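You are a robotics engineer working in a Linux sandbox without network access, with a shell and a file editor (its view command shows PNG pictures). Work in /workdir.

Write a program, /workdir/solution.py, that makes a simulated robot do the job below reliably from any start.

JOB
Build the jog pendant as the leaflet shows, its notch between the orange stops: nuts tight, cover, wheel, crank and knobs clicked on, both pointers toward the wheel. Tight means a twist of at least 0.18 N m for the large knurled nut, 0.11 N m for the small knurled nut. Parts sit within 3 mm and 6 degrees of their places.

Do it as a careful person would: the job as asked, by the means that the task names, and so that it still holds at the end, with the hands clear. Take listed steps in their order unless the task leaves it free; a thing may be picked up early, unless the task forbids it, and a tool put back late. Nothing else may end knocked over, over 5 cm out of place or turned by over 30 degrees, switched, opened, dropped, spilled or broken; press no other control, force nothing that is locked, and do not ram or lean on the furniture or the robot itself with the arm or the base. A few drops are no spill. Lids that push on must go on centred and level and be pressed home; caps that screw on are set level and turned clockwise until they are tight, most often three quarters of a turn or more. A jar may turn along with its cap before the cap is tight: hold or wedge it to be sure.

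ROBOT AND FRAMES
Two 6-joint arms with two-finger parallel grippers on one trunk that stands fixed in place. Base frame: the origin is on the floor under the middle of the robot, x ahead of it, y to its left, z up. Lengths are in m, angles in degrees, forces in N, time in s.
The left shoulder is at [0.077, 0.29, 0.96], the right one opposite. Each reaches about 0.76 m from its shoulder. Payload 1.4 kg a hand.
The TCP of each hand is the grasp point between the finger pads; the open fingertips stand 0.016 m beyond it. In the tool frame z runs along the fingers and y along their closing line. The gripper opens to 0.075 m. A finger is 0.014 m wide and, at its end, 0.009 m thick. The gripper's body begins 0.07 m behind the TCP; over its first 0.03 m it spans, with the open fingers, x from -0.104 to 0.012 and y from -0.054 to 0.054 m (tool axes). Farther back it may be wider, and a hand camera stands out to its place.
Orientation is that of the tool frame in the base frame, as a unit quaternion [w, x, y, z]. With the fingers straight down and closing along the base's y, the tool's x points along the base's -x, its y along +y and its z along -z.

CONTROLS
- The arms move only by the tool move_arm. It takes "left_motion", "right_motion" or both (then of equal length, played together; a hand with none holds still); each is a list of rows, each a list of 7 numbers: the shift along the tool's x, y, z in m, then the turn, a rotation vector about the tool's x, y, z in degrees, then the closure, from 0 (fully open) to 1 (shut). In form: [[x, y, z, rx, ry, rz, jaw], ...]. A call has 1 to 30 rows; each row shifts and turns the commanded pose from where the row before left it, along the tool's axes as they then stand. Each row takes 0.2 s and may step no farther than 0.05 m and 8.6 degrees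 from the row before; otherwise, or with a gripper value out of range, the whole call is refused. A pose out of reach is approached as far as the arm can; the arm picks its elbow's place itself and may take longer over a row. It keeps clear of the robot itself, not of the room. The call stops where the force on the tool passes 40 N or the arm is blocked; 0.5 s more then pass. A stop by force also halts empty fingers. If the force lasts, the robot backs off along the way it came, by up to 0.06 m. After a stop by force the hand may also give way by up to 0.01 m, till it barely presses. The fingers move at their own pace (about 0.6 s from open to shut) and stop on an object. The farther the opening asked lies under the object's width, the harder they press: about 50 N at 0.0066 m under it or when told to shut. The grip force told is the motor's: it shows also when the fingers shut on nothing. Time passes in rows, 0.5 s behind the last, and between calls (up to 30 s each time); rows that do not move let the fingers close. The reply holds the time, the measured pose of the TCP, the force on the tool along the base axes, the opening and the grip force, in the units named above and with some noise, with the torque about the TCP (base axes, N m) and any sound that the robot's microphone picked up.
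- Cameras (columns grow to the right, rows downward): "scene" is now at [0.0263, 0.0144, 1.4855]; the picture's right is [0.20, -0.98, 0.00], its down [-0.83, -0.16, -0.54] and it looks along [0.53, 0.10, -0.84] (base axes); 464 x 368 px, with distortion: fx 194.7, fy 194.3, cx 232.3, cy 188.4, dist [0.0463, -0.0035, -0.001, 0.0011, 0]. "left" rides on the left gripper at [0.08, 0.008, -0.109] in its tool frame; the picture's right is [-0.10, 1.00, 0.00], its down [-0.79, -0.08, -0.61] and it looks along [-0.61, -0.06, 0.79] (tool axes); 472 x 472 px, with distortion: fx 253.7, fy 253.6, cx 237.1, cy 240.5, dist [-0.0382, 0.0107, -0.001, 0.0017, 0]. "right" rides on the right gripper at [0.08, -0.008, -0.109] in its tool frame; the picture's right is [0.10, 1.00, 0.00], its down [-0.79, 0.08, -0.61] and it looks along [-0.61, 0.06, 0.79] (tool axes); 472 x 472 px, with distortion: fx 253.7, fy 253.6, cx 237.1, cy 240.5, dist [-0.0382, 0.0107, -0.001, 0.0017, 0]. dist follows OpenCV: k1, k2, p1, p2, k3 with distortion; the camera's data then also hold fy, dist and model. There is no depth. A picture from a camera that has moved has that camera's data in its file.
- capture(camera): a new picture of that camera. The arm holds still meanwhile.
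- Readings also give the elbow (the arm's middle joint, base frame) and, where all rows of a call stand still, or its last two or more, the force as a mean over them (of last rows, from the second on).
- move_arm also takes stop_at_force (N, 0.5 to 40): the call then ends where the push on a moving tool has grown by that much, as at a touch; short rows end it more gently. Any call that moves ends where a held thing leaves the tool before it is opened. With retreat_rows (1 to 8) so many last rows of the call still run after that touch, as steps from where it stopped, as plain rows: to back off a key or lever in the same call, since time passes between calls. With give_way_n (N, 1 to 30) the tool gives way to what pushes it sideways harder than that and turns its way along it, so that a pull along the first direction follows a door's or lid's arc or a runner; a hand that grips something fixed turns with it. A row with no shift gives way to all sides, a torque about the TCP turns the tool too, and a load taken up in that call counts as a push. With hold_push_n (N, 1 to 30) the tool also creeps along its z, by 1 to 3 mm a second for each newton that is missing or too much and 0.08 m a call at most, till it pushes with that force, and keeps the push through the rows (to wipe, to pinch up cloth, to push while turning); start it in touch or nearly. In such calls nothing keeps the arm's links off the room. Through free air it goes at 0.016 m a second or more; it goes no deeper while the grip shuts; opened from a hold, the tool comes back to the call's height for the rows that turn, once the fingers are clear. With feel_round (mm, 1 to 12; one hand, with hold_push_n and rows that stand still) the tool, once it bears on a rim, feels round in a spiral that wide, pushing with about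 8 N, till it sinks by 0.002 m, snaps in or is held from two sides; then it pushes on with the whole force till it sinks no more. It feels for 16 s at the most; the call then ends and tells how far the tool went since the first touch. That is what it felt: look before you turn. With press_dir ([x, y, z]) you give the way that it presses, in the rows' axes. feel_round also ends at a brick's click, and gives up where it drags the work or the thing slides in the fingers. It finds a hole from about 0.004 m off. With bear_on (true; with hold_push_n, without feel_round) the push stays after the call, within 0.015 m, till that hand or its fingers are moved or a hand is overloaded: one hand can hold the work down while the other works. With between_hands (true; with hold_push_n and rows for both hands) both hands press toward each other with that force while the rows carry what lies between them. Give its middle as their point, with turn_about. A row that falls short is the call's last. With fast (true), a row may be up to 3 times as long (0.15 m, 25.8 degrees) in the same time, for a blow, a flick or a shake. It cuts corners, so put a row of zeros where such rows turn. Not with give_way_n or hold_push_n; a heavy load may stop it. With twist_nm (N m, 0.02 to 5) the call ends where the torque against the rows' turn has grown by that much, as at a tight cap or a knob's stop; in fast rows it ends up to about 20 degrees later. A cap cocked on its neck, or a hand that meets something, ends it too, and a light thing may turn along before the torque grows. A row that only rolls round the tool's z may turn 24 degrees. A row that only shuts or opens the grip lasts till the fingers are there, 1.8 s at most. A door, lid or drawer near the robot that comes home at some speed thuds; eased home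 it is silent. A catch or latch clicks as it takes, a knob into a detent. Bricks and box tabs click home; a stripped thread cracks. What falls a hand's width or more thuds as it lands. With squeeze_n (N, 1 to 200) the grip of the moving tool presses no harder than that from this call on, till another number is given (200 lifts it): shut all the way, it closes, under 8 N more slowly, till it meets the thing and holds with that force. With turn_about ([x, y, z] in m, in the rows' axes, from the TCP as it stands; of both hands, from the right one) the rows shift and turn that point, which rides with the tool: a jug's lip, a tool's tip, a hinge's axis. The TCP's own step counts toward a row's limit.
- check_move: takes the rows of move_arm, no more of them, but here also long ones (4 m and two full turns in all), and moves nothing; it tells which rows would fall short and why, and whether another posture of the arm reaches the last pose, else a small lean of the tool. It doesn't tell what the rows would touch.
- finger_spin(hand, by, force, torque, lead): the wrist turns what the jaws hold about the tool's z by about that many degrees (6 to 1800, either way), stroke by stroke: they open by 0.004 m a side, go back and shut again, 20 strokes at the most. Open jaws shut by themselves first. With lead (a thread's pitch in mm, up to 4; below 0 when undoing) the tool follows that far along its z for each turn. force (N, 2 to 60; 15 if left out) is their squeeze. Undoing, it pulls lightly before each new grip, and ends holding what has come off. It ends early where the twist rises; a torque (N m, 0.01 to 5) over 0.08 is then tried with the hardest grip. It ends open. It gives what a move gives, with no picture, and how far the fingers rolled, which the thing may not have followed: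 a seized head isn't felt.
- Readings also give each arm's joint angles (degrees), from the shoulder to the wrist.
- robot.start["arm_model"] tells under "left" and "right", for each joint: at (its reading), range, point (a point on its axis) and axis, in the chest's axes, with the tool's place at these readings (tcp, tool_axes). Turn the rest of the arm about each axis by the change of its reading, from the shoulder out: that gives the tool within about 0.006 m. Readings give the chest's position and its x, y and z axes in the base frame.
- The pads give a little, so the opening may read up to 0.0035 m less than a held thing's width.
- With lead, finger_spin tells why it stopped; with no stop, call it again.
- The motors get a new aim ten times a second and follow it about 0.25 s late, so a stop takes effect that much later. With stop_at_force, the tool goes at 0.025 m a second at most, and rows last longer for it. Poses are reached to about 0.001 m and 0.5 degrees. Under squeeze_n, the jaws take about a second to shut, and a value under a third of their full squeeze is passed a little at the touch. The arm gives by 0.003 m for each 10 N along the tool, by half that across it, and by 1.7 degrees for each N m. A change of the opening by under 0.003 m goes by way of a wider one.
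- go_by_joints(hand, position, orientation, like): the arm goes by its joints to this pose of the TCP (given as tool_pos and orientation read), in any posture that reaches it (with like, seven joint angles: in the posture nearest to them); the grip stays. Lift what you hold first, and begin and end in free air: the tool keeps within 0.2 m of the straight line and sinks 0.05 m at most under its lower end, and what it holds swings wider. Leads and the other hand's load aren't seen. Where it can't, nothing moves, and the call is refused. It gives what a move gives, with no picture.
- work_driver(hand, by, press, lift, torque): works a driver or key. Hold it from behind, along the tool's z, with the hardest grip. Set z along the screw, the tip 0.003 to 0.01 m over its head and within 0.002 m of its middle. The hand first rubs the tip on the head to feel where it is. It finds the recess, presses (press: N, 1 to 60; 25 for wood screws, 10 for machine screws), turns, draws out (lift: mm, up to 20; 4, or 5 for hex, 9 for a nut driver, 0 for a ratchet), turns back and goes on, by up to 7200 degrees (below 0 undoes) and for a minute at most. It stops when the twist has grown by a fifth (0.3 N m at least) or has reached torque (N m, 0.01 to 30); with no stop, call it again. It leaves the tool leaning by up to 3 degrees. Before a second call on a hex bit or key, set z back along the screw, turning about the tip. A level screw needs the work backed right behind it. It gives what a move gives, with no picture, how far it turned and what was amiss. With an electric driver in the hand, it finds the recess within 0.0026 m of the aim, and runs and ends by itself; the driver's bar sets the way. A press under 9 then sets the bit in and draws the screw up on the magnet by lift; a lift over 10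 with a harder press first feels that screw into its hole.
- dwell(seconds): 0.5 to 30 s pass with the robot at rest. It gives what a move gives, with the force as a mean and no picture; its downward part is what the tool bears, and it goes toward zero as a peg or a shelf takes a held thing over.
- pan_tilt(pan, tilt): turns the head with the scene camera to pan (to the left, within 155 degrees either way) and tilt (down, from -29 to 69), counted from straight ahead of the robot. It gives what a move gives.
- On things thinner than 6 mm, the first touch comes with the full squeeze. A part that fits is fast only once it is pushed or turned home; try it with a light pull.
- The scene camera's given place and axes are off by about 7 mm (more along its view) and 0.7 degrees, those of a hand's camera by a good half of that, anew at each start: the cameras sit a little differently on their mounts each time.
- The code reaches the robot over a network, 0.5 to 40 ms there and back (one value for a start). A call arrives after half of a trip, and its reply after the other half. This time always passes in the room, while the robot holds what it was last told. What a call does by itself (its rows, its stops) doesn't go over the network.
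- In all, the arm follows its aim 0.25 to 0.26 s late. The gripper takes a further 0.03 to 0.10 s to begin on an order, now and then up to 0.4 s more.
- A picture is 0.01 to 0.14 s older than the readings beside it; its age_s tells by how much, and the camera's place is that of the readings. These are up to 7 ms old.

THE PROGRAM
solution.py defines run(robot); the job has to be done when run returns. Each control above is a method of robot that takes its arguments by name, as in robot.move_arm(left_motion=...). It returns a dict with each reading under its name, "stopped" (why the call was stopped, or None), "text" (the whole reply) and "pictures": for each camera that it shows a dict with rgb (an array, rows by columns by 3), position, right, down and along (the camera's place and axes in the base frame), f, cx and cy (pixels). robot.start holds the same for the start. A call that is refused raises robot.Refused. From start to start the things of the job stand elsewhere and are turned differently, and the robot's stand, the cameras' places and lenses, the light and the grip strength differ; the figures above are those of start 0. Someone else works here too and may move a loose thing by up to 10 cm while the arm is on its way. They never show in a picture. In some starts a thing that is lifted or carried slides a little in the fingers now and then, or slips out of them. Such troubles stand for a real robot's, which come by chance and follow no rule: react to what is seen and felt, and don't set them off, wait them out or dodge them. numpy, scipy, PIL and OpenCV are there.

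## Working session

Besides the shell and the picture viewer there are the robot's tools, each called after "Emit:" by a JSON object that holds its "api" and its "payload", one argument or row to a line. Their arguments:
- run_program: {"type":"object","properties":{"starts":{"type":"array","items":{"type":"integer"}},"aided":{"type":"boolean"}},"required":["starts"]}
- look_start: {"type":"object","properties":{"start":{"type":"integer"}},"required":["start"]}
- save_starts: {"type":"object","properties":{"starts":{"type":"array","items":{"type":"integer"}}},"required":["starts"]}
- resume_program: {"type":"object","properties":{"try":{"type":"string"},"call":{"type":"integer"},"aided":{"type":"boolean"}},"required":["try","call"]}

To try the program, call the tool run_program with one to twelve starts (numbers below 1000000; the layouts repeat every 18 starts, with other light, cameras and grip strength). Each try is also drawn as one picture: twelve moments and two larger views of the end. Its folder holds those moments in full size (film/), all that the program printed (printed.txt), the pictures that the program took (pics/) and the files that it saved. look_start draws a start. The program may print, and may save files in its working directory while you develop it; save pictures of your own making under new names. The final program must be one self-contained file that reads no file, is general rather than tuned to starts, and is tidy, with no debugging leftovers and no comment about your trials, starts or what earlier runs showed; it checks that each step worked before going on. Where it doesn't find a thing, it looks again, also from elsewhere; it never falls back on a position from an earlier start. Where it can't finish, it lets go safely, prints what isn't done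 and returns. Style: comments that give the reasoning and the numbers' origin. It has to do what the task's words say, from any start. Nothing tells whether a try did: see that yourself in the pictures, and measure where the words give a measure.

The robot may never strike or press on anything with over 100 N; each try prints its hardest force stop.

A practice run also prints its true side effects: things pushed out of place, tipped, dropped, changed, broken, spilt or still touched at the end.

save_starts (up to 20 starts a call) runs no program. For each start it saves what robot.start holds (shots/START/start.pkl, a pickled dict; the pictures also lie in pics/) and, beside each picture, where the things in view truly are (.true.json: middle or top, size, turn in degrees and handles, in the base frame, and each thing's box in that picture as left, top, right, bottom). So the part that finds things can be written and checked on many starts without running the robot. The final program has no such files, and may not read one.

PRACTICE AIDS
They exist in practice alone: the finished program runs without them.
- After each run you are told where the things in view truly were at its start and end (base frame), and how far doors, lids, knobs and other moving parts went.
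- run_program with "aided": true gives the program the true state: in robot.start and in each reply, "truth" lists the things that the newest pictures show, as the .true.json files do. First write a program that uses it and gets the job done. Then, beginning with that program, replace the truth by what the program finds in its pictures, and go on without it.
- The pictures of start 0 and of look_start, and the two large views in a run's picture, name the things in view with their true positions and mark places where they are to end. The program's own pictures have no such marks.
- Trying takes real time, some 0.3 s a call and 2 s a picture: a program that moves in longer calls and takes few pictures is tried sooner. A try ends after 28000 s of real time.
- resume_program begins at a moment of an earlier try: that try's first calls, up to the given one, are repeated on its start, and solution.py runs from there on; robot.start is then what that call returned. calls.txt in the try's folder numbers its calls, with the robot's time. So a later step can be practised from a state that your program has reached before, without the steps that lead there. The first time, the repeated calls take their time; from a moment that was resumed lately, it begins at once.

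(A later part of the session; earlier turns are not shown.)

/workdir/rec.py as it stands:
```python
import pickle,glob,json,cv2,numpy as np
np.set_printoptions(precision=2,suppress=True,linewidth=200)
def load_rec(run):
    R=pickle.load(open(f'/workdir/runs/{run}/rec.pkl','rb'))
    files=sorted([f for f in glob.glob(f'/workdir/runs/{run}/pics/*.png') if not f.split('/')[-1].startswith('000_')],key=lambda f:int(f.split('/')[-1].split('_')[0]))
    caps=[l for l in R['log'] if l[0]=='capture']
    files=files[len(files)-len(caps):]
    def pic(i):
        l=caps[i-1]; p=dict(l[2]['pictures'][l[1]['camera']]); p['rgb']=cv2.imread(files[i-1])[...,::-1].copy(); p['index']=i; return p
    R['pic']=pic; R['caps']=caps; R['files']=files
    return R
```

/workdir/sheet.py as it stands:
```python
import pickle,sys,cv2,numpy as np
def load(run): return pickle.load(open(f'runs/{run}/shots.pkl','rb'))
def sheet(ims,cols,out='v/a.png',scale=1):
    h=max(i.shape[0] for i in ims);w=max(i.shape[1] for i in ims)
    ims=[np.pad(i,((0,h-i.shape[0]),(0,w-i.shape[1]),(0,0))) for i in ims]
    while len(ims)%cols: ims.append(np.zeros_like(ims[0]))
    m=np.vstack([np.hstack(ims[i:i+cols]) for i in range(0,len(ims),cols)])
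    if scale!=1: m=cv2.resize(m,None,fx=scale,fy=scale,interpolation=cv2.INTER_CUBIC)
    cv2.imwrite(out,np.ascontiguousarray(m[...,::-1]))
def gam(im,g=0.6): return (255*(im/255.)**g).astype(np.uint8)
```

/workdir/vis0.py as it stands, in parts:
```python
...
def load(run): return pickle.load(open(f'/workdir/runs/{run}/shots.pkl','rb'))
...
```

```bash
cd /workdir && cat src/g_plan.py src/h_job.py src/z_dev.py t_job.py
```

```text
# ---------------------------------------------------------------------------
# Choosing the arm and the grasp that take a thing from where it is to where it should go.
# ---------------------------------------------------------------------------

FINGERTIPS = np.array([(x, 0, TIP) for x in (-5.4, 5.4)])


class Errand:
    """An arm, its tool's pose in the thing's frame, the width gripped, the opening to come with, and the goal."""

    def __init__(self, cost, arm, grasp, width, opening, goal):
        self.cost, self.arm, self.grasp, self.width, self.opening, self.goal = cost, arm, grasp, width, opening, goal


def lowest_tip(tool, opening=0.0):
    return min(apply(tool, FINGERTIPS + Y * y)[:, 2].min() for y in (-opening / 2, opening / 2))


def grasps(thing, lean):
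    """The grasps with this lean against the thing's own upright: (cost, tool pose in its frame, width)."""
    for rank, (tips, width, yaws) in enumerate(thing.kind.grips):
        for yaw in yaws:
            grasp = hand_pose(vec(*tips) + 4 * Z, yaw, lean) @ pose(Z * (4 - TIP))      # about the pads' lower end
            if abs(lean) < 60:
                grasp = shifted(grasp, Z * max(0.0, tips[2] - lowest_tip(grasp)))
            under = 0.3 - lowest_tip(thing.T @ grasp, width + 8)
            if under < 3.5 and (thing.T @ grasp)[2, 2] < -0.5:
                yield 0.5 * bool(rank), shifted(grasp, thing.T[2, :3] * max(0.0, under)), width


class Planner:
    """Weighs up hand poses for one thing. A cost of 1 is a slight drawback, 10 a real risk."""

    def __init__(self, bench, thing):
        self.bench, self.thing, self.known = bench, thing, {}

    def room_for(self, tool, width, gaps):
        """The opening that leaves the most room on both sides of the fingers, and that room."""
        def room(gap):
            points = apply(tool, hand_points(round(width + 2 * gap)))
            return min(self.bench.clearance(points, self.thing), points[hand_points(0)[:, 2] < -20, 2].min() - 3)
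        shut = room(0) + 1.5
        return max((min(gap, room(gap), shut), min(width + 2 * gap, FULL_OPENING)) for gap in gaps)

    def effort(self, arm, tool, width, gaps, rise):
        """The cost of working at this pose and of rising from it, with the best opening; None if it can't be."""
        key = (arm.side, width, gaps, *np.round(tool[:3] * (20, 20, 20, 1)).ravel())
            self.known[key] = None
            q = arm.solve(tool) if abs(wrap(yaw_of(tool @ pose(yaw=180)) - arm.bearing(tool[:3, 3]))) < 135 else None
            if q is not None and arm.solve(shifted(tool, Z * rise), margin=1.0) is not None:
                room, opening = self.room_for(tool, width, gaps)
                overshoot = self.bench.overshoot(tool)
                if room > -2 and overshoot < 25:
                    cost = (q[5] / 100) ** 4 + (q[5] / 150) ** 2 + ((q[4] - 90) / 35) ** 2 + (max(0, 45 - q[2]) / 20) ** 2
                    cost += (max(0, max(gaps) - room) / 2.5) ** 2 + (max(0, overshoot) / 6) ** 2
                    self.known[key] = cost, opening

    def best(self, goals, rise, stiffness):
        """The cheapest errand to one of the (cost, pose) goals, cheapest first. Leaning by stiffness degrees costs 1."""
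        best, upright = None, tilt_of(self.thing.T) < 45
        for lean in sorted(range(-30, 51, 10) if upright else range(-130, 131, 10), key=abs):
            base, picks = (lean / stiffness) ** 2 if upright else abs(lean) / 30, []
            if best and base >= best.cost:
                break
            for arm, (extra, grasp, width) in itertools.product(self.bench.arms, grasps(self.thing, lean)):
                effort = self.effort(arm, self.thing.T @ grasp, width, (3, 4.5, 7), 40)
                if effort:
                    picks.append(Errand(base + extra + effort[0], arm, grasp, width, effort[1], None))
            for pick in sorted(picks, key=lambda pick: pick.cost)[:12]:
                for cost, goal in goals:
                    if best and pick.cost + cost >= best.cost:
                        break
                    effort = self.effort(pick.arm, goal @ pick.grasp, pick.width, (2.5,), rise)
                    if effort and (not best or pick.cost + cost + effort[0] < best.cost):
                        best = Errand(pick.cost + cost + effort[0], pick.arm, pick.grasp, pick.width, pick.opening, goal)
        return best

    def aside(self, fitter):
        """An errand to a free place on the mat from which the arm called fitter can take the thing upright."""
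        kind, spots, goals = self.thing.kind, self.bench.mat, []
        on_mat_map = cKDTree(spots)
        far = np.linalg.norm(spots - fitter.shoulder[:2], axis=1)
        costs = np.maximum(0, np.maximum(far - 490, 290 - far)) / 15 + np.linalg.norm(spots - self.thing.T[:2, 3], axis=1) / 200
        others = cKDTree(np.vstack([apply(other.T, other.kind.skin)[:, :2]
                                    for other in self.bench.things if other is not self.thing]))
        inside = np.array([self.bench.clearance(np.array([[*spot, z] for z in (2, 8)]), self.thing) < 1 for spot in spots])
        for yaw in range(0, 360, 15 if kind.radius > 50 else 30):
            corners = apply(pose(yaw=yaw), kind.shape.corners)
            outline = spots[:, None] + np.vstack([halo_of(corners, 0, 30)[:, :2] * share for share in (1, 0.5)])
            free = (others.query(outline)[0].min(axis=1) > (6 if kind.radius > 50 else 14)) & ~inside
            free &= (on_mat_map.query(outline)[0].max(axis=1) < 11) & (costs < 6)
            for k in sorted(np.flatnonzero(free), key=costs.__getitem__)[:12]:
                twist = max(0, abs(wrap(yaw - fitter.bearing(np.r_[spots[k], 0]))) - 95) / 5 + abs(wrap(yaw)) / 180
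                goals.append((costs[k] + twist * (kind.turn == 360), pose(np.r_[spots[k], 0], yaw=yaw)))
        return self.best(sorted(goals, key=lambda goal: goal[0]), 30, 20)


# ---------------------------------------------------------------------------
# The job.
# ---------------------------------------------------------------------------

class Seat:
    """Where a part belongs: on which earlier part, at which place of that, and how it gets there.

    entries: heights above the seat at which it starts to go over or into something, the last the tight one.
    """

    def __init__(self, name, kind, parent, at, entries, push, stiffness=15):
        self.name, self.kind, self.parent, self.at = name, kind, parent, vec(*at)
        self.entries, self.push, self.stiffness = entries, push, stiffness


SEATS = [
    Seat("shell", SHELL, "cradle", (0, 0, 14), [9], 8),
    Seat("board", BOARD, "shell", (BOARD_X, 0, 7), [10.5], 8),
    Seat("near switch", SWITCH, "board", (SWITCH_XS[0] - BOARD_X, 0, BOARD_TOP), [5], 8),
    Seat("far switch", SWITCH, "board", (SWITCH_XS[1] - BOARD_X, 0, BOARD_TOP), [5], 8),
    Seat("encoder", ENCODER, "board", (ENCODER_X - BOARD_X, 0, BOARD_TOP), [5], 8),
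    Seat("gland", GLAND, "shell", (-84.9, 0, 5.6), [12], 8),
    Seat("cover", COVER, "shell", (0, 0, 17.5), [37, 18], 20, 8),
    Seat("ring", RING, "encoder", (0, 0, 21.4), [25, 15], 5),
    Seat("near nut", SMALL_NUT, "near switch", (0, 0, 21.4), [19, 9], 5),
    Seat("far nut", SMALL_NUT, "far switch", (0, 0, 21.4), [19, 9], 5),
    Seat("large nut", LARGE_NUT, "encoder", (0, 0, 27.4), [19, 9], 5),
    Seat("wheel", WHEEL, "encoder", (0, 0, 37), [9], 20, 10),
    Seat("near knob", KNOB, "near switch", (0, 0, 31), [9], 20, 10),
    Seat("far knob", KNOB, "far switch", (0, 0, 31), [9], 20, 10),
    Seat("crank", CRANK, "wheel", (0, -15, 5.7), [8], 15),
]


class Job(Bench):
    def __init__(self, robot):
        super().__init__(robot)
        self.seated = {"cradle": self.cradle}

    def place_of(self, seat):
        parent = self.seated[seat.parent]
        yaw = yaw_of(parent.T if seat.parent in ("cradle", "shell", "board") else self.seated["shell"].T)
        at = parent.T[:3, 3] + rot(Z * (yaw_of(parent.T) if parent.kind.turn == 360 else 0)) @ seat.at
        return pose(at, yaw=yaw)

    # --- Finding a thing

    def refit(self, views, thing, prior, reach=3.0, mean=None):
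        """Correct the thing's pose from the views; returns the quality of the fit."""
        fit = locate(views, thing.kind.shape, [thing.T], prior, reach, self.bodies(thing), mean=mean)
        if fit.quality > 0.3:
            thing.T, thing.quality = fit.T, fit.quality
        return fit.quality

    def nearer_arm(self, point):
        return min(self.arms, key=lambda arm: np.linalg.norm(point - arm.shoulder))

    def inspect(self, thing, arm):
        """Look at the thing closely from two sides; tells whether it is still there."""
        views = self.look_at(arm, thing.middle, 205 + thing.kind.radius / 2, (-35, 35))
        if views:
            seen = examine(views[::-1], thing.kind, thing.T, self.bodies(thing), 9)
            dbg("inspect", thing.kind.name, seen.quality, gap(seen.T, thing.T), "tilt", tilt_of(seen.T), seen.middle, view=views[-1])
            if seen.quality > 0.36:
                thing.T, thing.quality = seen.T, seen.quality
                return True
        self.things.remove(thing)
        return False

    def search(self, kind, near):
        """Look again for a thing: round where it last was, then over the whole mat from changing places."""
        if near is not None:
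            views = []
            for dx, dy in ((0, 0), (70, 60), (70, -60), (-70, 60), (-70, -60)):
                target = near * (1, 1, 0) + (dx, dy, 0)
                views += self.look_at(self.nearer_arm(target), target, 250, [dy / 3])
                if len(views) in (1, 3, 5):
                    self.take_stock(views, near[:2] - 170, near[:2] + 170)
                    if kind not in self.missing():
                        return
        for shift, turn in (((0, 0), 25), ((40, 45), -25), ((-30, -40), 0)):
            if self.loose(kind):
                return
            self.survey(shift, turn)

    def fetch(self, kind):
        """A loose thing of the kind, freshly seen."""
        for _ in range(4):
            if not self.loose(kind):
                self.search(kind, None)
            if not self.loose(kind):
                break
            thing = min(self.loose(kind), key=lambda thing: np.linalg.norm(thing.middle))
            if self.inspect(thing, self.nearer_arm(thing.middle + Y * -40)):
                return thing
            self.search(kind, thing.middle)
        raise Trouble(f"the {kind.name} was not found")

    # --- Taking and leaving

    def press(self, arm, force, rows, **options):
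        """Sink straight down until the hand bears on something with that force."""
        down = [float(v) for v in -arm.tool()[2, :3]]
        return arm.send([arm.row()] * rows, hold_push_n=force, press_dir=down, **options)

    def reach(self, arm, goal, tolerance=1.5):
        """Move, and move again while the readings are off by more than the tolerance."""
        for _ in range(4):
            stopped = arm.move(goal, pace=12)
            if stopped:
                raise Trouble(f"the {arm.side} hand was stopped: {stopped}")
            if np.linalg.norm(gap(arm.tool(), goal)[:3]) < tolerance:
                break

    def pick(self, thing, errand):
        arm, kind = errand.arm, thing.kind
        flat = tilt_of(thing.T) < 3 and thing.T[2, 3] < 3.5
        arm.jaws(errand.opening, squeeze_n=200)

        def wanted():
            return thing.T @ errand.grasp

        # Hover with the tips just over the thing's body, and get right above it by the camera.
        hover = min(thing.corners[:, 2].max() - lowest_tip(wanted()), 16) + 7
        self.travel(arm, shifted(wanted(), Z * hover))
        for attempt in range(4):
            view = self.look(arm)
            loose = spread(4, 4, 2, 0.5, 0.5, 4) if flat else spread(4, 4, 3, 2, 2, 3)
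            quality = self.refit([view], thing, loose, 6)
            miss = gap(shifted(wanted(), Z * hover), arm.tool())
            dbg("hover", quality, miss, view=view)
            if quality < 0.3:
                raise Trouble(f"the {kind.name} is no longer where it was")
            if np.linalg.norm(miss[:2]) < 1.5 and np.linalg.norm(miss[3:]) < 2.5:
                break
            arm.move(shifted(wanted(), Z * hover), pace=12)

        # Heights are the least sure, so the tips feel for the mat where they can get at it.
        floor = shifted(wanted(), -Z * lowest_tip(wanted(), errand.opening))
        if flat and kind is not BOARD and self.clearance(self.hand(arm, floor), thing) > 1:
            for attempt in range(3):
                self.reach(arm, shifted(wanted(), Z * (7 - lowest_tip(wanted()))), 4)
                self.press(arm, 4, 6)
                view = self.look(arm)
                error = lowest_tip(arm.tool())
                view.cam, arm.drift = shifted(view.cam, -Z * error), shifted(arm.drift, -Z * error)
                thing.T = on_mat(kind, thing.T)
                quality = self.refit([view], thing, spread(3, 3, 0.3, 0.5, 0.5, 3))
                miss = gap(wanted(), arm.tool())
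                dbg("touch", error, quality, miss, view=view)
                if np.linalg.norm(miss[:2]) < 2.5:
                    break
            if lowest_tip(wanted()) > 1:
                self.reach(arm, wanted())
        else:
            self.reach(arm, wanted())

        arm.jaws(0)
        dbg("grip", arm.opening(), errand.width, arm.read("gripper_force"))
        if not -4.5 < arm.opening() - errand.width < 2:
            arm.jaws(errand.opening)
            raise Trouble(f"the fingers did not get the {kind.name} properly")
        hold = inv(arm.tool()) @ thing.T
        arm.held, arm.hold = thing, shifted(hold, -Y * apply(hold, apply(errand.grasp, Z * TIP))[1])
        self.check_hold(arm, self.look(arm), spread(1.5, 0.4, 0.7, 1.5, 1.5, 3))
        arm.move(shifted(arm.tool(), Z * 20), pace=8)
        self.check_hold(arm, self.look(arm))

    def check_hold(self, arm, view, prior=spread(0.7, 0.3, 0.4, 0.7, 1.5, 0.7)):
        """See how the thing sits in the fingers now; it may slide in the pads' plane."""
        thing, tool = arm.held, view.cam @ inv(arm.mount)
        axes = np.kron(np.eye(2), tool[:3, :3])
        quality = self.refit([view], thing, axes @ prior @ axes.T)
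        hold = inv(tool) @ thing.T
        dbg("hold", quality, gap(hold, arm.hold), "open", arm.opening(), view=view)
        if quality < 0.25:
            raise Trouble(f"the {thing.kind.name} is no longer seen in the fingers")
        arm.hold = hold

    def release(self, arm, gap=2.5):
        thing = arm.held
        thing.T = arm.tool() @ arm.hold
        arm.jaws(arm.opening() + 2 * gap + 2)
        arm.held = None
        return thing

    def put_down(self, errand):
        arm = errand.arm
        self.travel(arm, shifted(errand.goal, Z * 10) @ inv(arm.hold))
        self.check_hold(arm, self.look(arm))
        self.press(arm, 4, 8)
        thing = self.release(arm, 4)
        thing.T = on_mat(thing.kind, thing.T)
        arm.move(shifted(arm.tool(), Z * 25), pace=8)

    # --- Fitting

    def align(self, arm, seat, height, turn):
        """Bring the held part to that height over its seat, by pictures that show both."""
        parent = self.seated[seat.parent]
        for attempt in range(5):
            view = self.look(arm)
            self.check_hold(arm, view)
            if parent is not self.cradle:
                before = parent.T
                quality = self.refit([view], parent, spread(0.3, 0.3, 0.05, 0.05, 0.05, 0.3), 2)
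                dbg("parent", quality, gap(parent.T, before), quiet=True)
            goal = shifted(self.place_of(seat), Z * height) @ pose(yaw=turn)
            miss = gap(goal, arm.held.T)
            dbg("align", seat.name, height, miss, view=view)
            if np.linalg.norm(miss[:2]) < 0.9 and np.linalg.norm(miss[3:]) * seat.kind.radius < 60 and abs(miss[2]) < 4:
                break
            miss *= 0.75 if np.linalg.norm(miss[:3]) < 4 else 1
            arm.move(nudged(arm.held.T, miss) @ inv(arm.hold), pace=8)

    def standing(self, arm, seat):
        """How far the held part is from its seat."""
        view = self.look(arm)
        self.check_hold(arm, view, spread(0.7, 0.3, 1, 0.7, 1.5, 0.7))
        miss = gap(arm.held.T, self.place_of(seat))
        dbg("standing", seat.name, miss, "tilt", tilt_of(arm.held.T), vec(*arm.read("contact_force")), view=view)
        return miss

    def insert(self, seat, errand):
        arm = errand.arm
        turn = yaw_of(inv(self.place_of(seat)) @ errand.goal)
        self.travel(arm, shifted(errand.goal, Z * (seat.entries[0] + 7)) @ inv(arm.hold))
        for entry in seat.entries:
            self.align(arm, seat, entry + 5, turn)
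        checkpoint(self, seat.name + " over")
        self.press(arm, min(seat.push, 8), 6 + int(seat.entries[-1] / 2))
        if self.standing(arm, seat)[2] > 1.5:
            self.press(arm, seat.push, 5, feel_round=3)
            self.standing(arm, seat)
        checkpoint(self, seat.name + " in")
        thing = self.release(arm)
        thing.fixed, self.seated[seat.name] = True, thing
        arm.move(shifted(arm.tool(), Z * 30), pace=8)
        view = self.look(arm)
        quality = self.refit([view], thing, spread(1, 1, 2, 1.5, 1.5, 2))
        dbg("seated", seat.name, quality, gap(thing.T, self.place_of(seat)), thing.T[:3, 3], view=view)

    def mount(self, seat):
        for attempt in range(4):
            thing = self.fetch(seat.kind)
            planner, place = Planner(self, thing), self.place_of(seat)
            goals = [(0, place @ pose(yaw=yaw)) for yaw in range(0, 360, seat.kind.turn or 15)]
            errand = planner.best(goals, seat.entries[0] + 10, seat.stiffness)
            if errand is None or errand.cost > 8:
                detour = planner.aside(self.nearer_arm(place[:3, 3]))
                if detour and (errand is None or detour.cost + 3 < errand.cost):
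                    dbg("relay", thing.kind.name, detour.arm.side, detour.cost, detour.goal[:3, 3], yaw_of(detour.goal))
                    self.pick(thing, detour)
                    self.put_down(detour)
                    continue
            if errand is None:
                raise Trouble(f"no arm can take the {seat.kind.name} to its place")
            tool = thing.T @ errand.grasp
            dbg("errand", seat.name, errand.arm.side, errand.cost, "yaw", yaw_of(tool @ pose(yaw=180)), "lean", 180 - tilt_of(errand.grasp), "open", errand.opening)
            self.pick(thing, errand)
            self.insert(seat, errand)
            return


# ======================= DEV ONLY =======================
import pickle as _pickle, time as _time, traceback as _tb
class _Rec:
    def __init__(s,robot):
        s._r=robot; s.start=robot.start; s.Refused=robot.Refused; s.log=[('start',{},s._strip(robot.start))]; s.n=0; s.npic=0; s.truth={}
    def _strip(s,r):
        r=dict(r)
        if 'pictures' in r: r['pictures']={c:{k:v for k,v in p.items() if k!='rgb'} for c,p in r['pictures'].items()}
        return r
    def __getattr__(s,name):
        def f(**k):
            r=getattr(s._r,name)(**k); s.log.append((name,k,s._strip(r))); s.n+=1
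            if name=='capture': s.npic+=1; r['pictures'][k['camera']]['index']=s.npic
            if 'time_s' in r: s.t=r['time_s']
            extra=[l for l in r.get('text','').split('\n') if not l.startswith(('time_s','left_','right_','chest','head','left joints','right joints','stops so far')) and l.strip()]
            if extra and name!='capture': dbg('  >>',name,*extra,quiet=True)
            return r
        return f
    t=0
REC=None; MARKS=[]; LINES=[]; VIEWS={}
_view_init=View.__init__
def _vi(s,picture,cam,gripper):
    _view_init(s,picture,cam,gripper); s.index=picture.get('index')
View.__init__=_vi
def _fmt(a):
    if isinstance(a,(float,np.floating)): return '%.2f'%a
    if isinstance(a,np.ndarray): return '['+' '.join('%.1f'%x for x in a.ravel())+']'
    return str(a)
def dbg(*a,quiet=False,view=None,show=(),fit=None,**k):
    line=' '.join(_fmt(x) for x in a)+''.join(f' {n}={_fmt(x)}' for n,x in k.items())
    if fit is not None: line+=' q=%.2f n=%d'%(fit.quality,fit.count)
    if view is not None:
        line+=f' #{view.index}'
        VIEWS[view.index]=dict(cam=view.cam,gripper=[T for _,T in view.gripper],things=[(t.kind.name,t.T.copy()) for t in BENCH[0].things] if BENCH else [])
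    if REC is not None: line='%4d %4.0fs '%(REC.n+N0,REC.t)+line
    LINES.append(line)
    if not quiet and LOUD: print(line)
BENCH=[]; N0=0; LOUD=False
def _kind(name): return [k for k in LOOSE_KINDS+[CRADLE] if k.name==name][0]
def _state(b):
    ix=lambda t:None if t is None else b.things.index(t)
    return dict(n=REC.n+N0,things=[{**t.__dict__,'kind':t.kind.name} for t in b.things],
        arms=[{**{k:v for k,v in a.__dict__.items() if k!='link'},'held':ix(a.held)} for a in b.arms],
        bench={k:v for k,v in b.__dict__.items() if k not in('link','arms','things','cradle','seated')},seated={k:ix(t) for k,t in getattr(b,'seated',{}).items()},state={k:v for k,v in b.link.state.items() if k not in('pictures','truth')})
CHECK={}
def checkpoint(b,name):
    CHECK[name]=_pickle.loads(_pickle.dumps(_state(b))); dbg('CHECKPOINT',name)
def restore(cls,robot,st):
    global N0
    N0=st['n']; b=cls.__new__(cls); b.link=Link(robot); b.link.state={**st['state'],**b.link.state}; b.__dict__.update(st['bench']); b.things=[]
    for d in st['things']:
        t=Thing(_kind(d['kind']),d['T']); t.__dict__.update({**d,'kind':t.kind}); b.things.append(t)
    b.cradle=b.things[0]; b.arms=[]; b.seated={k:b.things[i] for k,i in st['seated'].items()}
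    for d in st['arms']:
        a=Arm.__new__(Arm); a.__dict__.update(d); a.link=b.link; a.held=None if d['held'] is None else b.things[d['held']]; b.arms.append(a)
    BENCH[:]=[b]; return b
def dev_run(robot,main):
    global REC
    REC=_Rec(robot); np.set_printoptions(precision=2,suppress=True,linewidth=200); t0=_time.time(); c0=_time.process_time()
    try: main(REC)
    except Exception: LINES.append(_tb.format_exc()); print(_tb.format_exc()[-700:])
    _pickle.dump(dict(log=REC.log,marks=MARKS,views=VIEWS,check=CHECK),open('rec.pkl','wb')); open('log.txt','w').write('\n'.join(LINES)+'\n')
    print('real %.0f cpu %.0f'%(_time.time()-t0,_time.process_time()-c0))
def main(robot):
    b=Job(robot); BENCH[:]=[b]
    b.find_cradle(); b.survey(); checkpoint(b,'survey')
    for seat in SEATS[:8]:
        b.mount(seat); checkpoint(b,seat.name)
def run(robot): dev_run(robot,main)
```

```bash
cd /workdir && ls shots/0/pics; python3 - <<'E'
import json
d=json.load(open('shots/0/pics/000_scene.true.json'))
print(type(d))
for t in (d if isinstance(d,list) else d.get('things',d)):
    print(json.dumps(t)[:330])
E
cat lg rd.py show.py sub.py; ls runs
```

```text
000_left.json
000_left.png
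000_left.true.json
000_right.json
000_right.png
000_right.true.json
000_scene.json
000_scene.png
000_scene.true.json
<class 'dict'>
{"name": "back shell", "centre": [0.497, 0.197, 0.749], "size": [0.058, 0.156, 0.018], "yaw": -94.0, "tilt": 0, "foot_top_z": [0.74, 0.758], "box": [201, 189, 217, 201]}
{"name": "circuit board", "centre": [0.616, 0.274, 0.749], "size": [0.049, 0.132, 0.018], "yaw": 23.0, "tilt": 0, "foot_top_z": [0.74, 0.757], "box": [190, 160, 198, 169]}
{"name": "round encoder", "centre": [0.598, 0.035, 0.763], "size": [0.036, 0.035, 0.046], "yaw": -24.0, "tilt": 0, "foot_top_z": [0.74, 0.786], "box": [247, 167, 255, 176]}
{"name": "rotary switch", "centre": [0.663, 0.052, 0.76], "size": [0.02, 0.02, 0.04], "yaw": -23.0, "tilt": 0, "foot_top_z": [0.74, 0.78], "box": [247, 157, 253, 164]}
{"name": "rotary switch", "centre": [0.478, 0.364, 0.76], "size": [0.02, 0.02, 0.04], "yaw": -60.0, "tilt": 0, "foot_top_z": [0.74, 0.78], "box": [173, 177, 180, 185]}
{"name": "cable gland", "centre": [0.423, 0.379, 0.747], "size": [0.019, 0.036, 0.014], "yaw": 69.0, "tilt": 0, "foot_top_z": [0.74, 0.753], "box": [165, 188, 173, 196]}
{"name": "scale ring", "centre": [0.393, -0.11, 0.745], "size": [0.055, 0.055, 0.006], "yaw": -97.0, "tilt": 5, "foot_top_z": [0.739, 0.752], "box": [272, 211, 287, 224]}
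{"name": "front cover", "centre": [0.448, -0.022, 0.746], "size": [0.058, 0.156, 0.013], "yaw": -87.0, "tilt": 0, "foot_top_z": [0.74, 0.753], "box": [251, 185, 268, 220]}
{"name": "large knurled nut", "centre": [0.429, -0.113, 0.748], "size": [0.027, 0.025, 0.008], "yaw": 62.0, "tilt": 19, "foot_top_z": [0.738, 0.757], "box": [278, 206, 284, 212]}
{"name": "hand wheel", "centre": [0.513, -0.101, 0.747], "size": [0.046, 0.046, 0.014], "yaw": -82.0, "tilt": 0, "foot_top_z": [0.74, 0.754], "box": [274, 187, 285, 197]}
{"name": "small knurled nut", "centre": [0.462, -0.16, 0.744], "size": [0.024, 0.022, 0.008], "yaw": -20.0, "tilt": 0, "foot_top_z": [0.74, 0.748], "box": [289, 202, 295, 207]}
{"name": "small knurled nut", "centre": [0.533, -0.179, 0.744], "size": [0.024, 0.022, 0.008], "yaw": -121.0, "tilt": 0, "foot_top_z": [0.74, 0.748], "box": [294, 189, 300, 194]}
{"name": "selector knob", "centre": [0.561, -0.014, 0.748], "size": [0.021, 0.02, 0.016], "yaw": -85.0, "tilt": 0, "foot_top_z": [0.74, 0.755]}
{"name": "selector knob", "centre": [0.661, 0.006, 0.748], "size": [0.021, 0.02, 0.016], "yaw": -90.0, "tilt": 0, "foot_top_z": [0.74, 0.755]}
{"name": "assembly cradle", "centre": [0.45, 0.08, 0.752], "size": [0.1, 0.19, 0.023], "yaw": -90.0, "tilt": 0, "foot_top_z": [0.74, 0.763], "box": [221, 178, 251, 220]}
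{"name": "handwheel pendant", "centre": [0.46, -0.668, 1.022], "size": [0.073, 0.201, 0.03], "yaw": -94.0, "tilt": 45, "foot_top_z": [0.939, 1.105]}
#!/bin/bash
# lg run [from] [to] [exclude]
d=$(ls -d /workdir/runs/$1 | tail -1)
awk -v a=${2:-0} -v b=${3:-99999} '($1+0>=a && $1+0<=b)' $d/log.txt | grep -v "look \|parent \|CHECKP\|mount \|stops so far: [0-9]*, the hardest at [0-9]* N$" | grep -v "${4:-NOTHING}" | sed 's/   */ /g; s/^ //; s/-0\.0 /0 /g; s/ 0\.0 / 0 /g; s/\[0\.0 /[0 /g' | cut -c1-${W:-190}
from dev import *
import sys
run=sorted(r.split('/')[-1] for r in glob.glob(f'/workdir/runs/{sys.argv[1]}'))[-1]
R=load_rec(run); a,b=int(sys.argv[2]),int(sys.argv[3]); n0=R.get('n0',0)
for i,l in enumerate(R['log']):
    if a<=i+n0<=b and l[0]!='capture' and i:
        r=l[2]; h='right' if 'right_motion' in l[1] or l[1].get('hand')=='right' else 'left'; rows=np.array(l[1].get(h+'_motion',[[0]*7]))
        o={k:(np.round(v,2).tolist() if not isinstance(v,str) else v) for k,v in l[1].items() if 'motion' not in k}
        print(i+n0,r['time_s'],l[0][:6],len(rows),(rows[:,:3].sum(0)*1000).round(1),rows[:,3:6].sum(0).round(0),o,'pos',np.round(np.array(r[h+'_tool_pos'])*1000,1),'F',r[h+'_contact_force'],'T',r[h+'_wrist_torque'],'op',r[h+'_opening'],r['stopped'] or '')
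from dev import *
import sys
# show.py run mode ids..   mode: f full, c crop x3 near fingers, m medium; append n = no edges
run,mode=sys.argv[1:3]; ids=[int(x) for x in sys.argv[3:]]
run=sorted(_r.split('/')[-1] for _r in glob.glob(f'/workdir/runs/{run}'))[-1]
o=dict(f=dict(cols=3),s=dict(cols=4,scale=.75),c=dict(cols=3,crop=(155,130,320,290),scale=3),m=dict(cols=2,crop=(95,40,380,300),scale=2.4),t=dict(cols=4,crop=(175,150,300,275),scale=3))[mode[0]]
show(run,ids,edges='n' not in mode,**o)
def sub(p,a,b,n=1):
    p='/workdir/src/'+p; s=open(p).read(); assert s.count(a)>=1,(p,a); open(p,'w').write(s.replace(a,b))
def between(p,a,b,new):
    p='/workdir/src/'+p; s=open(p).read(); i=s.index(a); j=s.index(b,i) if b else len(s); open(p,'w').write(s[:i]+new+s[j:])
002_start1
003_start0
004_start0
005_start0
006_start1
007_start0
007_start10
007_start5
008_start0
008_start10
008_start5
009_start5
010_start0
010_start4
011_start0
011_start11
011_start17
011_start2
011_start6
011_start9
012_start0
012_start14
012_start7
013_start1
013_start5
013_start7
```

```bash
cd /workdir && cat t_model.py; cat dev.py; ./lg 013_start5 | tail -60
```

```text
from dev import *
from scipy.optimize import least_squares
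import sys
sets=[]
for run in sys.argv[1:]:
    R=load_rec(run)
    for d in list(R['check'].values())[-1]['arms']:
        a=Arm.__new__(Arm); a.__dict__.update(d); sets.append((run,a,list(a.sightings)))
def feats(a,q):
    T,ax,pv=a.chain(q); com=[(pv[2]+pv[1])/2,(pv[3]+pv[2])/2,pv[4],apply(T,Z*-110)]; m=[1.2,.9,.6,1.]
    first=[0,0,1,2,3,3]
    return np.array([sum(m[k]*cross(com[k]-pv[j],-Z)@ax[j] for k in range(first[j],4)) for j in range(6)])/100
def fit(k,n,sd,f,verbose=False):
    run,a,S=sets[k]; F=[feats(a,q) for q,_,_ in S]
    def res(x,raw=False):
        a.errors=x[:9].copy(); r=[]
        for (q,s,c),g in zip(S,F):
            dq,M=f(x[9:],q,g); T,J=a.model(q+dq); T=T@M; miss=gap(pose(),T@s)
            if raw: r.append(gap(inv(s),T)); continue
            r.append(np.linalg.solve(np.linalg.cholesky(c+J*a.PLAY**2@J.T),miss))
        return np.array(r) if raw else np.r_[np.ravel(r),x/np.r_[a.ERROR_SPREAD,sd]]
    o=least_squares(res,np.zeros(9+n),loss='soft_l1',f_scale=2,x_scale=np.r_[a.ERROR_SPREAD,sd]); r=res(o.x,True)
    if verbose:
        print(run,a.side,o.x.round(1))
        for (q,_,c),e in zip(S,r): print(q.round(0),e.round(1))
    return round(2*o.cost/len(S),1)
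I=np.eye(4)
M={'base':(0,[],lambda x,q,g:(0,I)),'grav':(6,[.3,.5,1,3,3,3],lambda x,q,g:(x*g,I)),'scale':(6,[5]*6,lambda x,q,g:(x*(q-(0,45,90,45,90,0))/100,I)),'tool':(6,[8,8,8,2,2,2],lambda x,q,g:(0,pose(x[:3],rot(x[3:]))))}
for name,m in M.items(): print(name,[fit(k,*m) for k in range(len(sets))])
fit(1,*M['base'],True); fit(1,*M['tool'],True)
from rec import *
from sheet import sheet,gam
import glob as _g
for f in sorted(_g.glob('/workdir/src/[a-y]*_*.py')): exec(open(f).read())
NAMES={'back shell':SHELL,'circuit board':BOARD,'rotary switch':SWITCH,'round encoder':ENCODER,'cable gland':GLAND,'front cover':COVER,'scale ring':RING,'small knurled nut':SMALL_NUT,'large knurled nut':LARGE_NUT,'hand wheel':WHEEL,'selector knob':KNOB,'crank handle':CRANK,'board rest':REST,'ring peg':PEG,'crank block':BLOCK,'assembly cradle':CRADLE}
def truth_T(t,C=np.eye(4)):
    k=NAMES[t['name']]; T=pose(np.array(t['centre'])*1000,yaw=t['yaw']+90)
    c=k.shape.corners; T=T@pose(-(c.min(0)*[1,1,0]+c.max(0))/2)
    return inv(C)@T
def draw(v,items,scale=2,g=0.6,bodies=()):
    im=cv2.resize(gam(v.rgb,g),None,fx=scale,fy=scale,interpolation=cv2.INTER_CUBIC)
    for it in items:
        _,uv,_=v.edges([it[:2]],bodies)
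        for u in uv: cv2.circle(im,tuple(np.round(((u+.5)*scale-.5)*8).astype(int)),5,it[2] if len(it)>2 else (255,0,255),-1,cv2.LINE_AA,3)
    return im[::-1,::-1]
def mkview(R,m,C):
    p=R['pic'](m[1]); v=View(p,inv(C)@m[2],[(s,inv(m[3])@T) for s,T in fingers_at(m[4])+[(PALM,pose())]]); v.rgb=p['rgb']; v.hand=m[5]; return v
def dbg(*a,**k): pass
KN={k.name:k for k in LOOSE_KINDS+[CRADLE]}
def getview(R,i):
    d=R['views'][i]; p=R['pic'](i); v=View(p,d['cam'],list(zip([FINGERS[-1],FINGERS[1],PALM],d['gripper']))); v.rgb=p['rgb']; v.index=i
    v.things=[(KN[n].shape,T) for n,T in d['things']]; v.named=d['things']; return v
def show(run,ids,cols=3,crop=None,scale=1,edges=True,g=0.6):
    R=load_rec(run) if isinstance(run,str) else run; ims=[]
    for i in ids:
        if i in R['views']:
            v=getview(R,i); im=cv2.resize(gam(v.rgb,g),None,fx=scale,fy=scale,interpolation=cv2.INTER_CUBIC)
            for k,it in enumerate(v.things if edges else []):
                _,uv,_=v.edges([it],v.things[:k]+v.things[k+1:])
                for u in uv: cv2.circle(im,tuple(np.round(((u+.5)*scale-.5)*8).astype(int)),4,(255,0,255) if k else (0,200,255),-1,cv2.LINE_AA,3)
        else: im=cv2.resize(gam(R['pic'](i)['rgb'],g),None,fx=scale,fy=scale,interpolation=cv2.INTER_CUBIC)
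        if crop: im=im[int(crop[1]*scale):int(crop[3]*scale),int(crop[0]*scale):int(crop[2]*scale)]
        im=np.ascontiguousarray(im[::-1,::-1]); cv2.putText(im,str(i),(4,16),0,.55,(255,255,0),2); ims.append(im)
    sheet(ims,min(cols,len(ims)))
188 238s align near switch 10 [1.4 -0.4 1.2 0.2 -0.6 -0.3] #74
190 239s hold 0.50 [0.1 0 -0.2 0.1 -0.2 -0.1] open 18.80 #75
190 239s align near switch 10 [1.2 -0.2 1.0 0.2 -0.2 -0.3] #75
192 240s hold 0.55 [0.1 0.1 -0.2 -0.8 -0.1 0.1] open 18.80 #76
192 240s align near switch 10 [-2.3 1.0 -1.5 -0.6 0.4 0.3] #76
194 242s hold 0.52 [0.2 0.2 -0.2 -0.5 0 0.1] open 18.80 #77
194 242s align near switch 10 [0.7 0.1 1.1 -1.1 0.2 0.4] #77
196 244s hold 0.48 [0.6 0.1 -0.7 0.8 0 -0.2] open 18.80 #78
196 244s standing near switch [-0.9 -0.4 -2.4 0.3 -0.5 -0.2] tilt 0.57 [-0.4 -0.7 6.2] #78
199 248s seated near switch 0.64 [-4.5 0.6 -1.8 -0.1 1.0 -0.7] [-46.4 0.6 25.9] #79
204 254s inspect rotary switch 0.49 [1.0 3.5 1.0 0.1 0.1 -0.1] tilt 0.15 [148.9 294.8 19.7] #81
204 254s errand far switch left 0.36 yaw 85.45 lean 0.00 open 33.80
208 258s hover 0.64 [-1.0 -2.0 -4.2 -0.2 0.5 1.1] #82
210 259s hover 0.62 [-0.1 -0.4 1.7 0.3 -0.4 -0.9] #83
213 261s touch -0.68 0.57 [-2.3 -1.2 7.7 -0.3 0.6 0.3] #84
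218 266s touch -0.29 0.58 [0.3 -0.3 7.8 -0.1 0.3 -0.0] #85
222 270s grip 18.50 19.80 55.10
223 270s hold 0.55 [-0.8 0 0.1 -0.1 0.2 0.1] open 18.50 #86
225 271s hold 0.54 [-0.1 0 0.1 0.2 -0.3 -0.1] open 18.50 #87
229 277s hold 0.53 [0.6 0.1 -0.1 0.1 0.7 0.1] open 18.50 #88
229 277s align far switch 10 [-2.8 0.8 -3.2 -0.4 -0.1 0.2] #88
231 279s hold 0.56 [0.1 -0.1 -0.2 0 0.1 -0.0] open 18.50 #89
231 279s align far switch 10 [0.6 1.3 0.7 0 -0.6 0.4] #89
233 280s hold 0.53 [0.1 0.1 -0.2 0 -0.1 0.1] open 18.50 #90
233 280s align far switch 10 [0.4 1.0 1.0 0 0 0.4] #90
235 282s hold 0.55 [0.1 0 -0.2 0 0 0.1] open 18.50 #91
235 282s align far switch 10 [0.4 1.1 -0.9 -0.1 -0.1 0.5] #91
237 283s hold 0.51 [0 -0.1 -0.1 0.1 -0.1 -0.1] open 18.50 #92
237 283s align far switch 10 [0 1.3 -1.2 0.2 0.1 -0.1] #92
240 286s hold 0.49 [0.2 0.1 -0.3 0.2 0.1 -0.0] open 18.50 #93
240 286s standing far switch [0.4 -0.3 -3.7 -0.4 -0.2 0.1] tilt 0.44 [0.3 -0.6 4.8] #93
243 289s seated far switch 0.61 [0.3 -0.8 -3.0 0.1 -0.2 -0.3] [-10.9 -0.5 24.7] #94
248 296s inspect encoder 0.46 [0.1 3.0 1.5 0.2 0.2 -0.6] tilt 0.57 [123.8 356.4 25.2] #96
248 296s errand encoder left 3.85 yaw -79.23 lean 20.00 open 49
253 305s hover 0.64 [-1.4 -4.4 -7.4 0.2 1.3 0.6] #97
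255 306s hover 0.62 [1.0 -1.4 1.2 -0.1 0 0.7] #98
257 307s hover 0.66 [-0.9 -0.1 -1.7 -0.6 -0.1 0.7] #99
260 309s touch 0.77 0.65 [-0.6 1.9 7.9 0.4 0.1 5.4] #100
265 314s grip 34.40 35 55.10
266 314s hold 0.66 [0.8 -0.6 1.3 0.5 1.2 0.7] open 34.40 #101
Traceback (most recent call last):
File "solution.py", line 1810, in dev_run
try: main(REC)
~~~~^^^^^
File "solution.py", line 1818, in main
b.mount(seat); checkpoint(b,seat.name)
~~~~~~~^^^^^^
File "solution.py", line 1746, in mount
self.pick(thing, errand)
~~~~~~~~~^^^^^^^^^^^^^^^
File "solution.py", line 1652, in pick
arm.move(shifted(arm.tool(), Z * 20), pace=8)
~~~~~~~~^^^^^^^^^^^^^^^^^^^^^^^^^^^^^^^^^^^^^
File "solution.py", line 1159, in move
return self.send(self.rows_to(poses, pace), **options)
~~~~~~~~~~~~^^^^^^^^^^^^^
File "solution.py", line 1152, in rows_to
raise Trouble(f"the {self.side} arm cannot reach {np.round(goal[:3, 3])}")
<run_path>.Trouble: the left arm cannot reach [125. 351. 47.]
```

```bash
cd /workdir && python3 rd.py 013_start5 205 244 | cut -c1-210; cat rec.py; ./lg 013_start5 60 150 | cut -c1-150
```

```text
205 255.1 move_a 1 [0. 0. 0.] [0. 0. 0.] {'squeeze_n': 200} pos [541.5 424.6 859.8] F [1.5, 0.0, 0.3] T [0.01, -0.01, -0.02] op 0.0336 
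206 256.8 move_a 5 [10.4 -5.1 52.9] [ -2.   9. -37.] {} pos [541.3 418.2 808.1] F [-10.2, -2.7, -0.3] T [0.01, -0.04, -0.01] op 0.0336 
207 257.8 move_a 1 [ 2.1 -1.2 21.7] [-0.  0. -0.] {} pos [543.6 420.8 790.6] F [11.1, 2.5, -0.6] T [0.0, 0.06, 0.01] op 0.0336 
209 258.6 move_a 1 [2.4 0.5 4.2] [-0.  0. -1.] {} pos [542.3 415.6 783.8] F [-11.0, -3.1, 0.7] T [-0.02, -0.07, -0.04] op 0.0336 
211 259.6 move_a 2 [ 0.6 -0.9 20.9] [ 0. -0.  1.] {} pos [543.6 417.3 765.5] F [-7.6, -2.6, 1.8] T [-0.04, 0.02, 0.06] op 0.0336 
212 261.4 move_a 6 [0. 0. 0.] [0. 0. 0.] {'hold_push_n': 4, 'press_dir': [0.01, -0.0, 1.0]} pos [544.2 416.3 754.3] F [2.5, 0.9, 4.4] T [0.06, 0.08, 0.05] op 0.0336 
214 262.4 move_a 1 [ 1.4  2.2 -7. ] [-1.  0. -0.] {} pos [544.  418.5 756.2] F [11.3, 4.4, -0.6] T [-0.01, 0.11, -0.02] op 0.0334 
215 263.2 move_a 1 [ 1.4  2.2 -6.2] [-1.  0. -0.] {} pos [538.  414.5 755.7] F [-10.2, -2.2, 0.8] T [-0.05, -0.07, -0.04] op 0.0336 
216 263.9 move_a 1 [-2.7 -3.6 -4.9] [ 1. -1. -0.] {} pos [539.8 416.4 761.3] F [-8.5, -2.4, 0.3] T [0.04, -0.01, -0.03] op 0.0336 
217 265.6 move_a 6 [0. 0. 0.] [0. 0. 0.] {'hold_push_n': 4, 'press_dir': [-0.01, -0.01, 1.0]} pos [541.7 417.5 754.4] F [-3.0, -1.5, 3.0] T [0.03, 0.03, 0.05] op 0.0336 
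219 266.5 move_a 1 [ 0.1 -0.1 -7.9] [-0.  0.  0.] {} pos [542.5 416.5 755.8] F [6.3, 3.5, -1.2] T [0.0, 0.06, 0.01] op 0.0336 
220 267.2 move_a 1 [-0.8 -0.  -6.5] [-0.  0.  0.] {} pos [540.9 415.7 759.6] F [-4.3, -2.1, 0.4] T [-0.01, -0.04, 0.0] op 0.0336 
221 267.9 move_a 1 [-0.9 -2.2 -3.2] [ 0. -0.  0.] {} pos [542.7 416.8 762.2] F [-3.9, 0.2, 0.9] T [-0.01, -0.04, -0.02] op 0.0336 
222 269.7 move_a 1 [0. 0. 0.] [0. 0. 0.] {} pos [542.9 417.3 762. ] F [0.0, 0.3, 0.7] T [0.0, 0.02, 0.01] op 0.0185 
224 270.9 move_a 3 [ -0.3   0.7 -20. ] [ 0. -0. -0.] {} pos [543.6 415.1 777.8] F [-8.0, -2.6, -0.9] T [0.0, -0.08, 0.01] op 0.0185 
226 272.4 move_a 3 [ -0.7   2.4 -54.7] [ 0. -0. -0.] {} pos [542.2 415.7 834.3] F [-6.7, -2.0, -0.8] T [0.02, -0.06, 0.01] op 0.0185 
227 275.5 move_a 13 [ 268.  -117.3   -6.1] [ 1. -2. 87.] {} pos [394.7 133.5 832.8] F [3.2, -1.0, -0.5] T [-0.02, 0.02, 0.02] op 0.0185 
228 277.2 move_a 2 [-1.  -4.5 30.3] [ 0. -0. -0.] {} pos [394.2 128.1 805. ] F [2.6, 0.1, 0.5] T [0.05, 0.05, -0.08] op 0.0185 
230 278.9 move_a 1 [2.9 0.5 3.3] [ 0. -0. -0.] {} pos [389.8 128.5 799.2] F [-5.7, 3.8, 0.2] T [-0.01, -0.05, -0.03] op 0.0185 
232 280.1 move_a 1 [-0.1  1.  -0.5] [-0. -0. -0.] {} pos [391.8 129.6 800.3] F [5.9, -3.1, -1.9] T [0.07, 0.03, 0.0] op 0.0185 
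234 281.9 move_a 1 [-0.1  0.8 -0.7] [-0. -0. -0.] {} pos [391.6 130.1 802.4] F [-0.3, 0.2, -1.3] T [0.03, -0.03, 0.02] op 0.0185 
236 282.9 move_a 1 [-0.1  0.8  0.7] [ 0. -0. -0.] {} pos [392.5 129.9 801.8] F [1.6, -1.1, 2.6] T [0.09, 0.05, 0.03] op 0.0185 
238 283.9 move_a 1 [0.1 0.9 0.9] [-0.  0.  0.] {} pos [392.9 130.1 801.3] F [-3.4, 2.1, 0.1] T [-0.02, -0.05, -0.01] op 0.0185 
239 286.1 move_a 8 [0. 0. 0.] [0. 0. 0.] {'hold_push_n': 8, 'press_dir': [0.01, -0.0, 1.0]} pos [393.1 130.3 785.4] F [0.3, -0.6, 4.8] T [0.05, 0.08, -0.04] op 0.0185 
241 287.4 move_a 1 [0. 0. 0.] [0. 0. 0.] {} pos [394.6 128.4 783.8] F [-1.6, 0.8, 2.0] T [0.05, 0.08, 0.05] op 0.0256 
242 288.7 move_a 4 [ -0.5   1.1 -30.1] [-0.  0.  0.] {} pos [392.9 132.  804.3] F [0.1, 0.1, -1.4] T [-0.02, -0.02, 0.02] op 0.0256 
244 290.8 move_a 2 [ -0.2   1.8 -42.4] [-0.  0.  0.] {} pos [394.1 134.5 848.7] F [1.5, -1.2, -0.2] T [0.01, 0.01, 0.02] op 0.0256 
import pickle,glob,json,cv2,numpy as np
np.set_printoptions(precision=2,suppress=True,linewidth=200)
def load_rec(run):
    R=pickle.load(open(f'/workdir/runs/{run}/rec.pkl','rb'))
    files=sorted([f for f in glob.glob(f'/workdir/runs/{run}/pics/*.png') if not f.split('/')[-1].startswith('000_')],key=lambda f:int(f.split('/')[-1].split('_')[0]))
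    caps=[l for l in R['log'] if l[0]=='capture']
    files=files[len(files)-len(caps):]
    def pic(i):
        l=caps[i-1]; p=dict(l[2]['pictures'][l[1]['camera']]); p['rgb']=cv2.imread(files[i-1])[...,::-1].copy(); p['index']=i; return p
    R['pic']=pic; R['caps']=caps; R['files']=files
    return R
67 66s found block 0.67 e nut 0.66 cover 0.66 shell 0.66 wheel 0.65 l nut 0.64 l nut 0.62 g peg 0.59 witch 0.57 knob 0.57 knob 0.56 board 0.55 coder 0
72 97s inspect back shell 0.66 [-0.1 -0.5 -0.6 -0.5 0.2 0.0] tilt 0.20 [-9.7 117.0 9.0] #34
72 97s errand shell left 0.02 yaw -9.77 lean 0.00 open 71.70
76 102s hover 0.68 [4.0 0.4 0.9 -0.5 0.2 0.1] #35
78 103s hover 0.68 [0.5 1.6 1.6 -0.4 0.1 0.2] #36
80 104s hover 0.68 [-0.8 1.4 -0.2 -0.1 0 0.3] #37
82 104s hover 0.68 [-0.9 -0.4 -0.1 0.4 -0.1 -0.3] #38
85 107s touch -1.71 0.66 [2.7 -2.0 5.2 -0.3 -0.2 -0.3] #39
89 112s touch -1.59 0.65 [-4.3 -0.3 5.2 0.1 0.2 0.0] #40
94 116s touch -1.41 0.66 [-2.8 0.9 5.2 0.1 0.5 -0.2] #41
99 122s grip 56.90 57.70 54.60
100 122s hold 0.66 [0.4 0 -0.7 -0.2 0.1 -0.0] open 56.90 #42
102 125s hold 0.66 [0 0 0 0.1 0 -0.0] open 56.90 #43
107 129s hold 0.67 [0 0 0 0.0 0 0.0] open 56.90 #44
107 129s align shell 14 [3.9 0.7 -2.0 -0.7 -0.4 0.2] #44
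109 130s hold 0.66 [0 0 0 -0.1 0 -0.0] open 56.90 #45
109 130s align shell 14 [1.1 0.2 0.6 -0.6 -0.2 0.3] #45
111 132s hold 0.65 [0 0 0 0.1 0 0.0] open 56.90 #46
111 132s align shell 14 [-1.2 -1.1 3.0 0 0.2 -0.1] #46
113 133s hold 0.66 [0 0 0.0 0 0 0.0] open 56.90 #47
113 133s align shell 14 [0.3 -2.0 3.9 -0.2 0 -0.0] #47
115 134s hold 0.66 [0 0 0 0 0 0.0] open 56.90 #48
115 134s align shell 14 [0.2 -1.5 1.4 -0.2 -0.3 -0.0] #48
118 138s hold 0.65 [0 0 0.0 0 0 -0.0] open 56.90 #49
118 138s standing shell [2.5 -1.0 8.7 0.1 -0.3 0.1] tilt 0.32 [-0.5 0.2 6.0] #49
119 155s >> move_arm the left tool went since the first touch: [-0.0001, 0.001, -0.0035]
120 155s hold 0.65 [-0.4 -0.1 -0.2 0.3 -2.2 0.1] open 56.90 #50
120 155s standing shell [5.0 -0.1 5.3 -0.4 -2.7 0.3] tilt 2.76 [-4.6 1.7 9.9] #50
121 156s >> move_arm stops so far: 1, the hardest at 40 N stopped in row 1 (left hand): the force on the tool passed its limit at 40 N (the readings a
123 158s seated shell 0.66 [3.0 -0.8 5.4 -0.1 -2.9 -0.4] [3.0 -0.8 19.4] #51
128 164s inspect circuit board 0.51 [-3.2 0.4 -2.0 0.3 0.7 1.8] tilt 11.51 [-8.5 270.3 21.9] #53
128 164s errand board left 0.41 yaw -39.69 lean 0.00 open 37.80
132 172s hover 0.45 [0.4 -1.1 1.7 -0.8 -1.0 -1.7] #54
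135 176s grip 22.50 23.80 54.70
136 176s hold 0.45 [0.5 0 -0.3 0.7 0 0.6] open 22.50 #55
138 177s hold 0.46 [0 0 0 0.2 0 0.0] open 22.50 #56
142 183s hold 0.46 [0.1 -0.1 1.9 0 -1.5 0.0] open 22.50 #57
142 183s align board 15.50 [0.8 2.6 -1.1 -0.3 1.1 -0.4] #57
144 184s hold 0.46 [0 -0.1 0.2 0.4 0.1 0.1] open 22.50 #58
144 184s align board 15.50 [0.9 2.7 0.3 0.2 0.5 0.2] #58
146 185s hold 0.46 [0 0.1 0.1 -0.1 -0.1 -0.2] open 22.50 #59
146 185s align board 15.50 [0.3 1.7 0.2 0.1 0.6 0.1] #59
148 186s hold 0.47 [0 0 0 -0.2 0.1 0.1] open 22.50 #60
148 186s align board 15.50 [-0.6 -0.1 1.1 -0.3 -0.4 -0.2] #60
150 189s hold 0.45 [-0.1 -0.1 0.3 0.5 -0.4 -0.0] open 22.50 #61
150 189s standing board [0.6 0.2 4.5 -0.3 0.1 0.3] tilt 0.29 [0.2 0.3 5.8] #61
```

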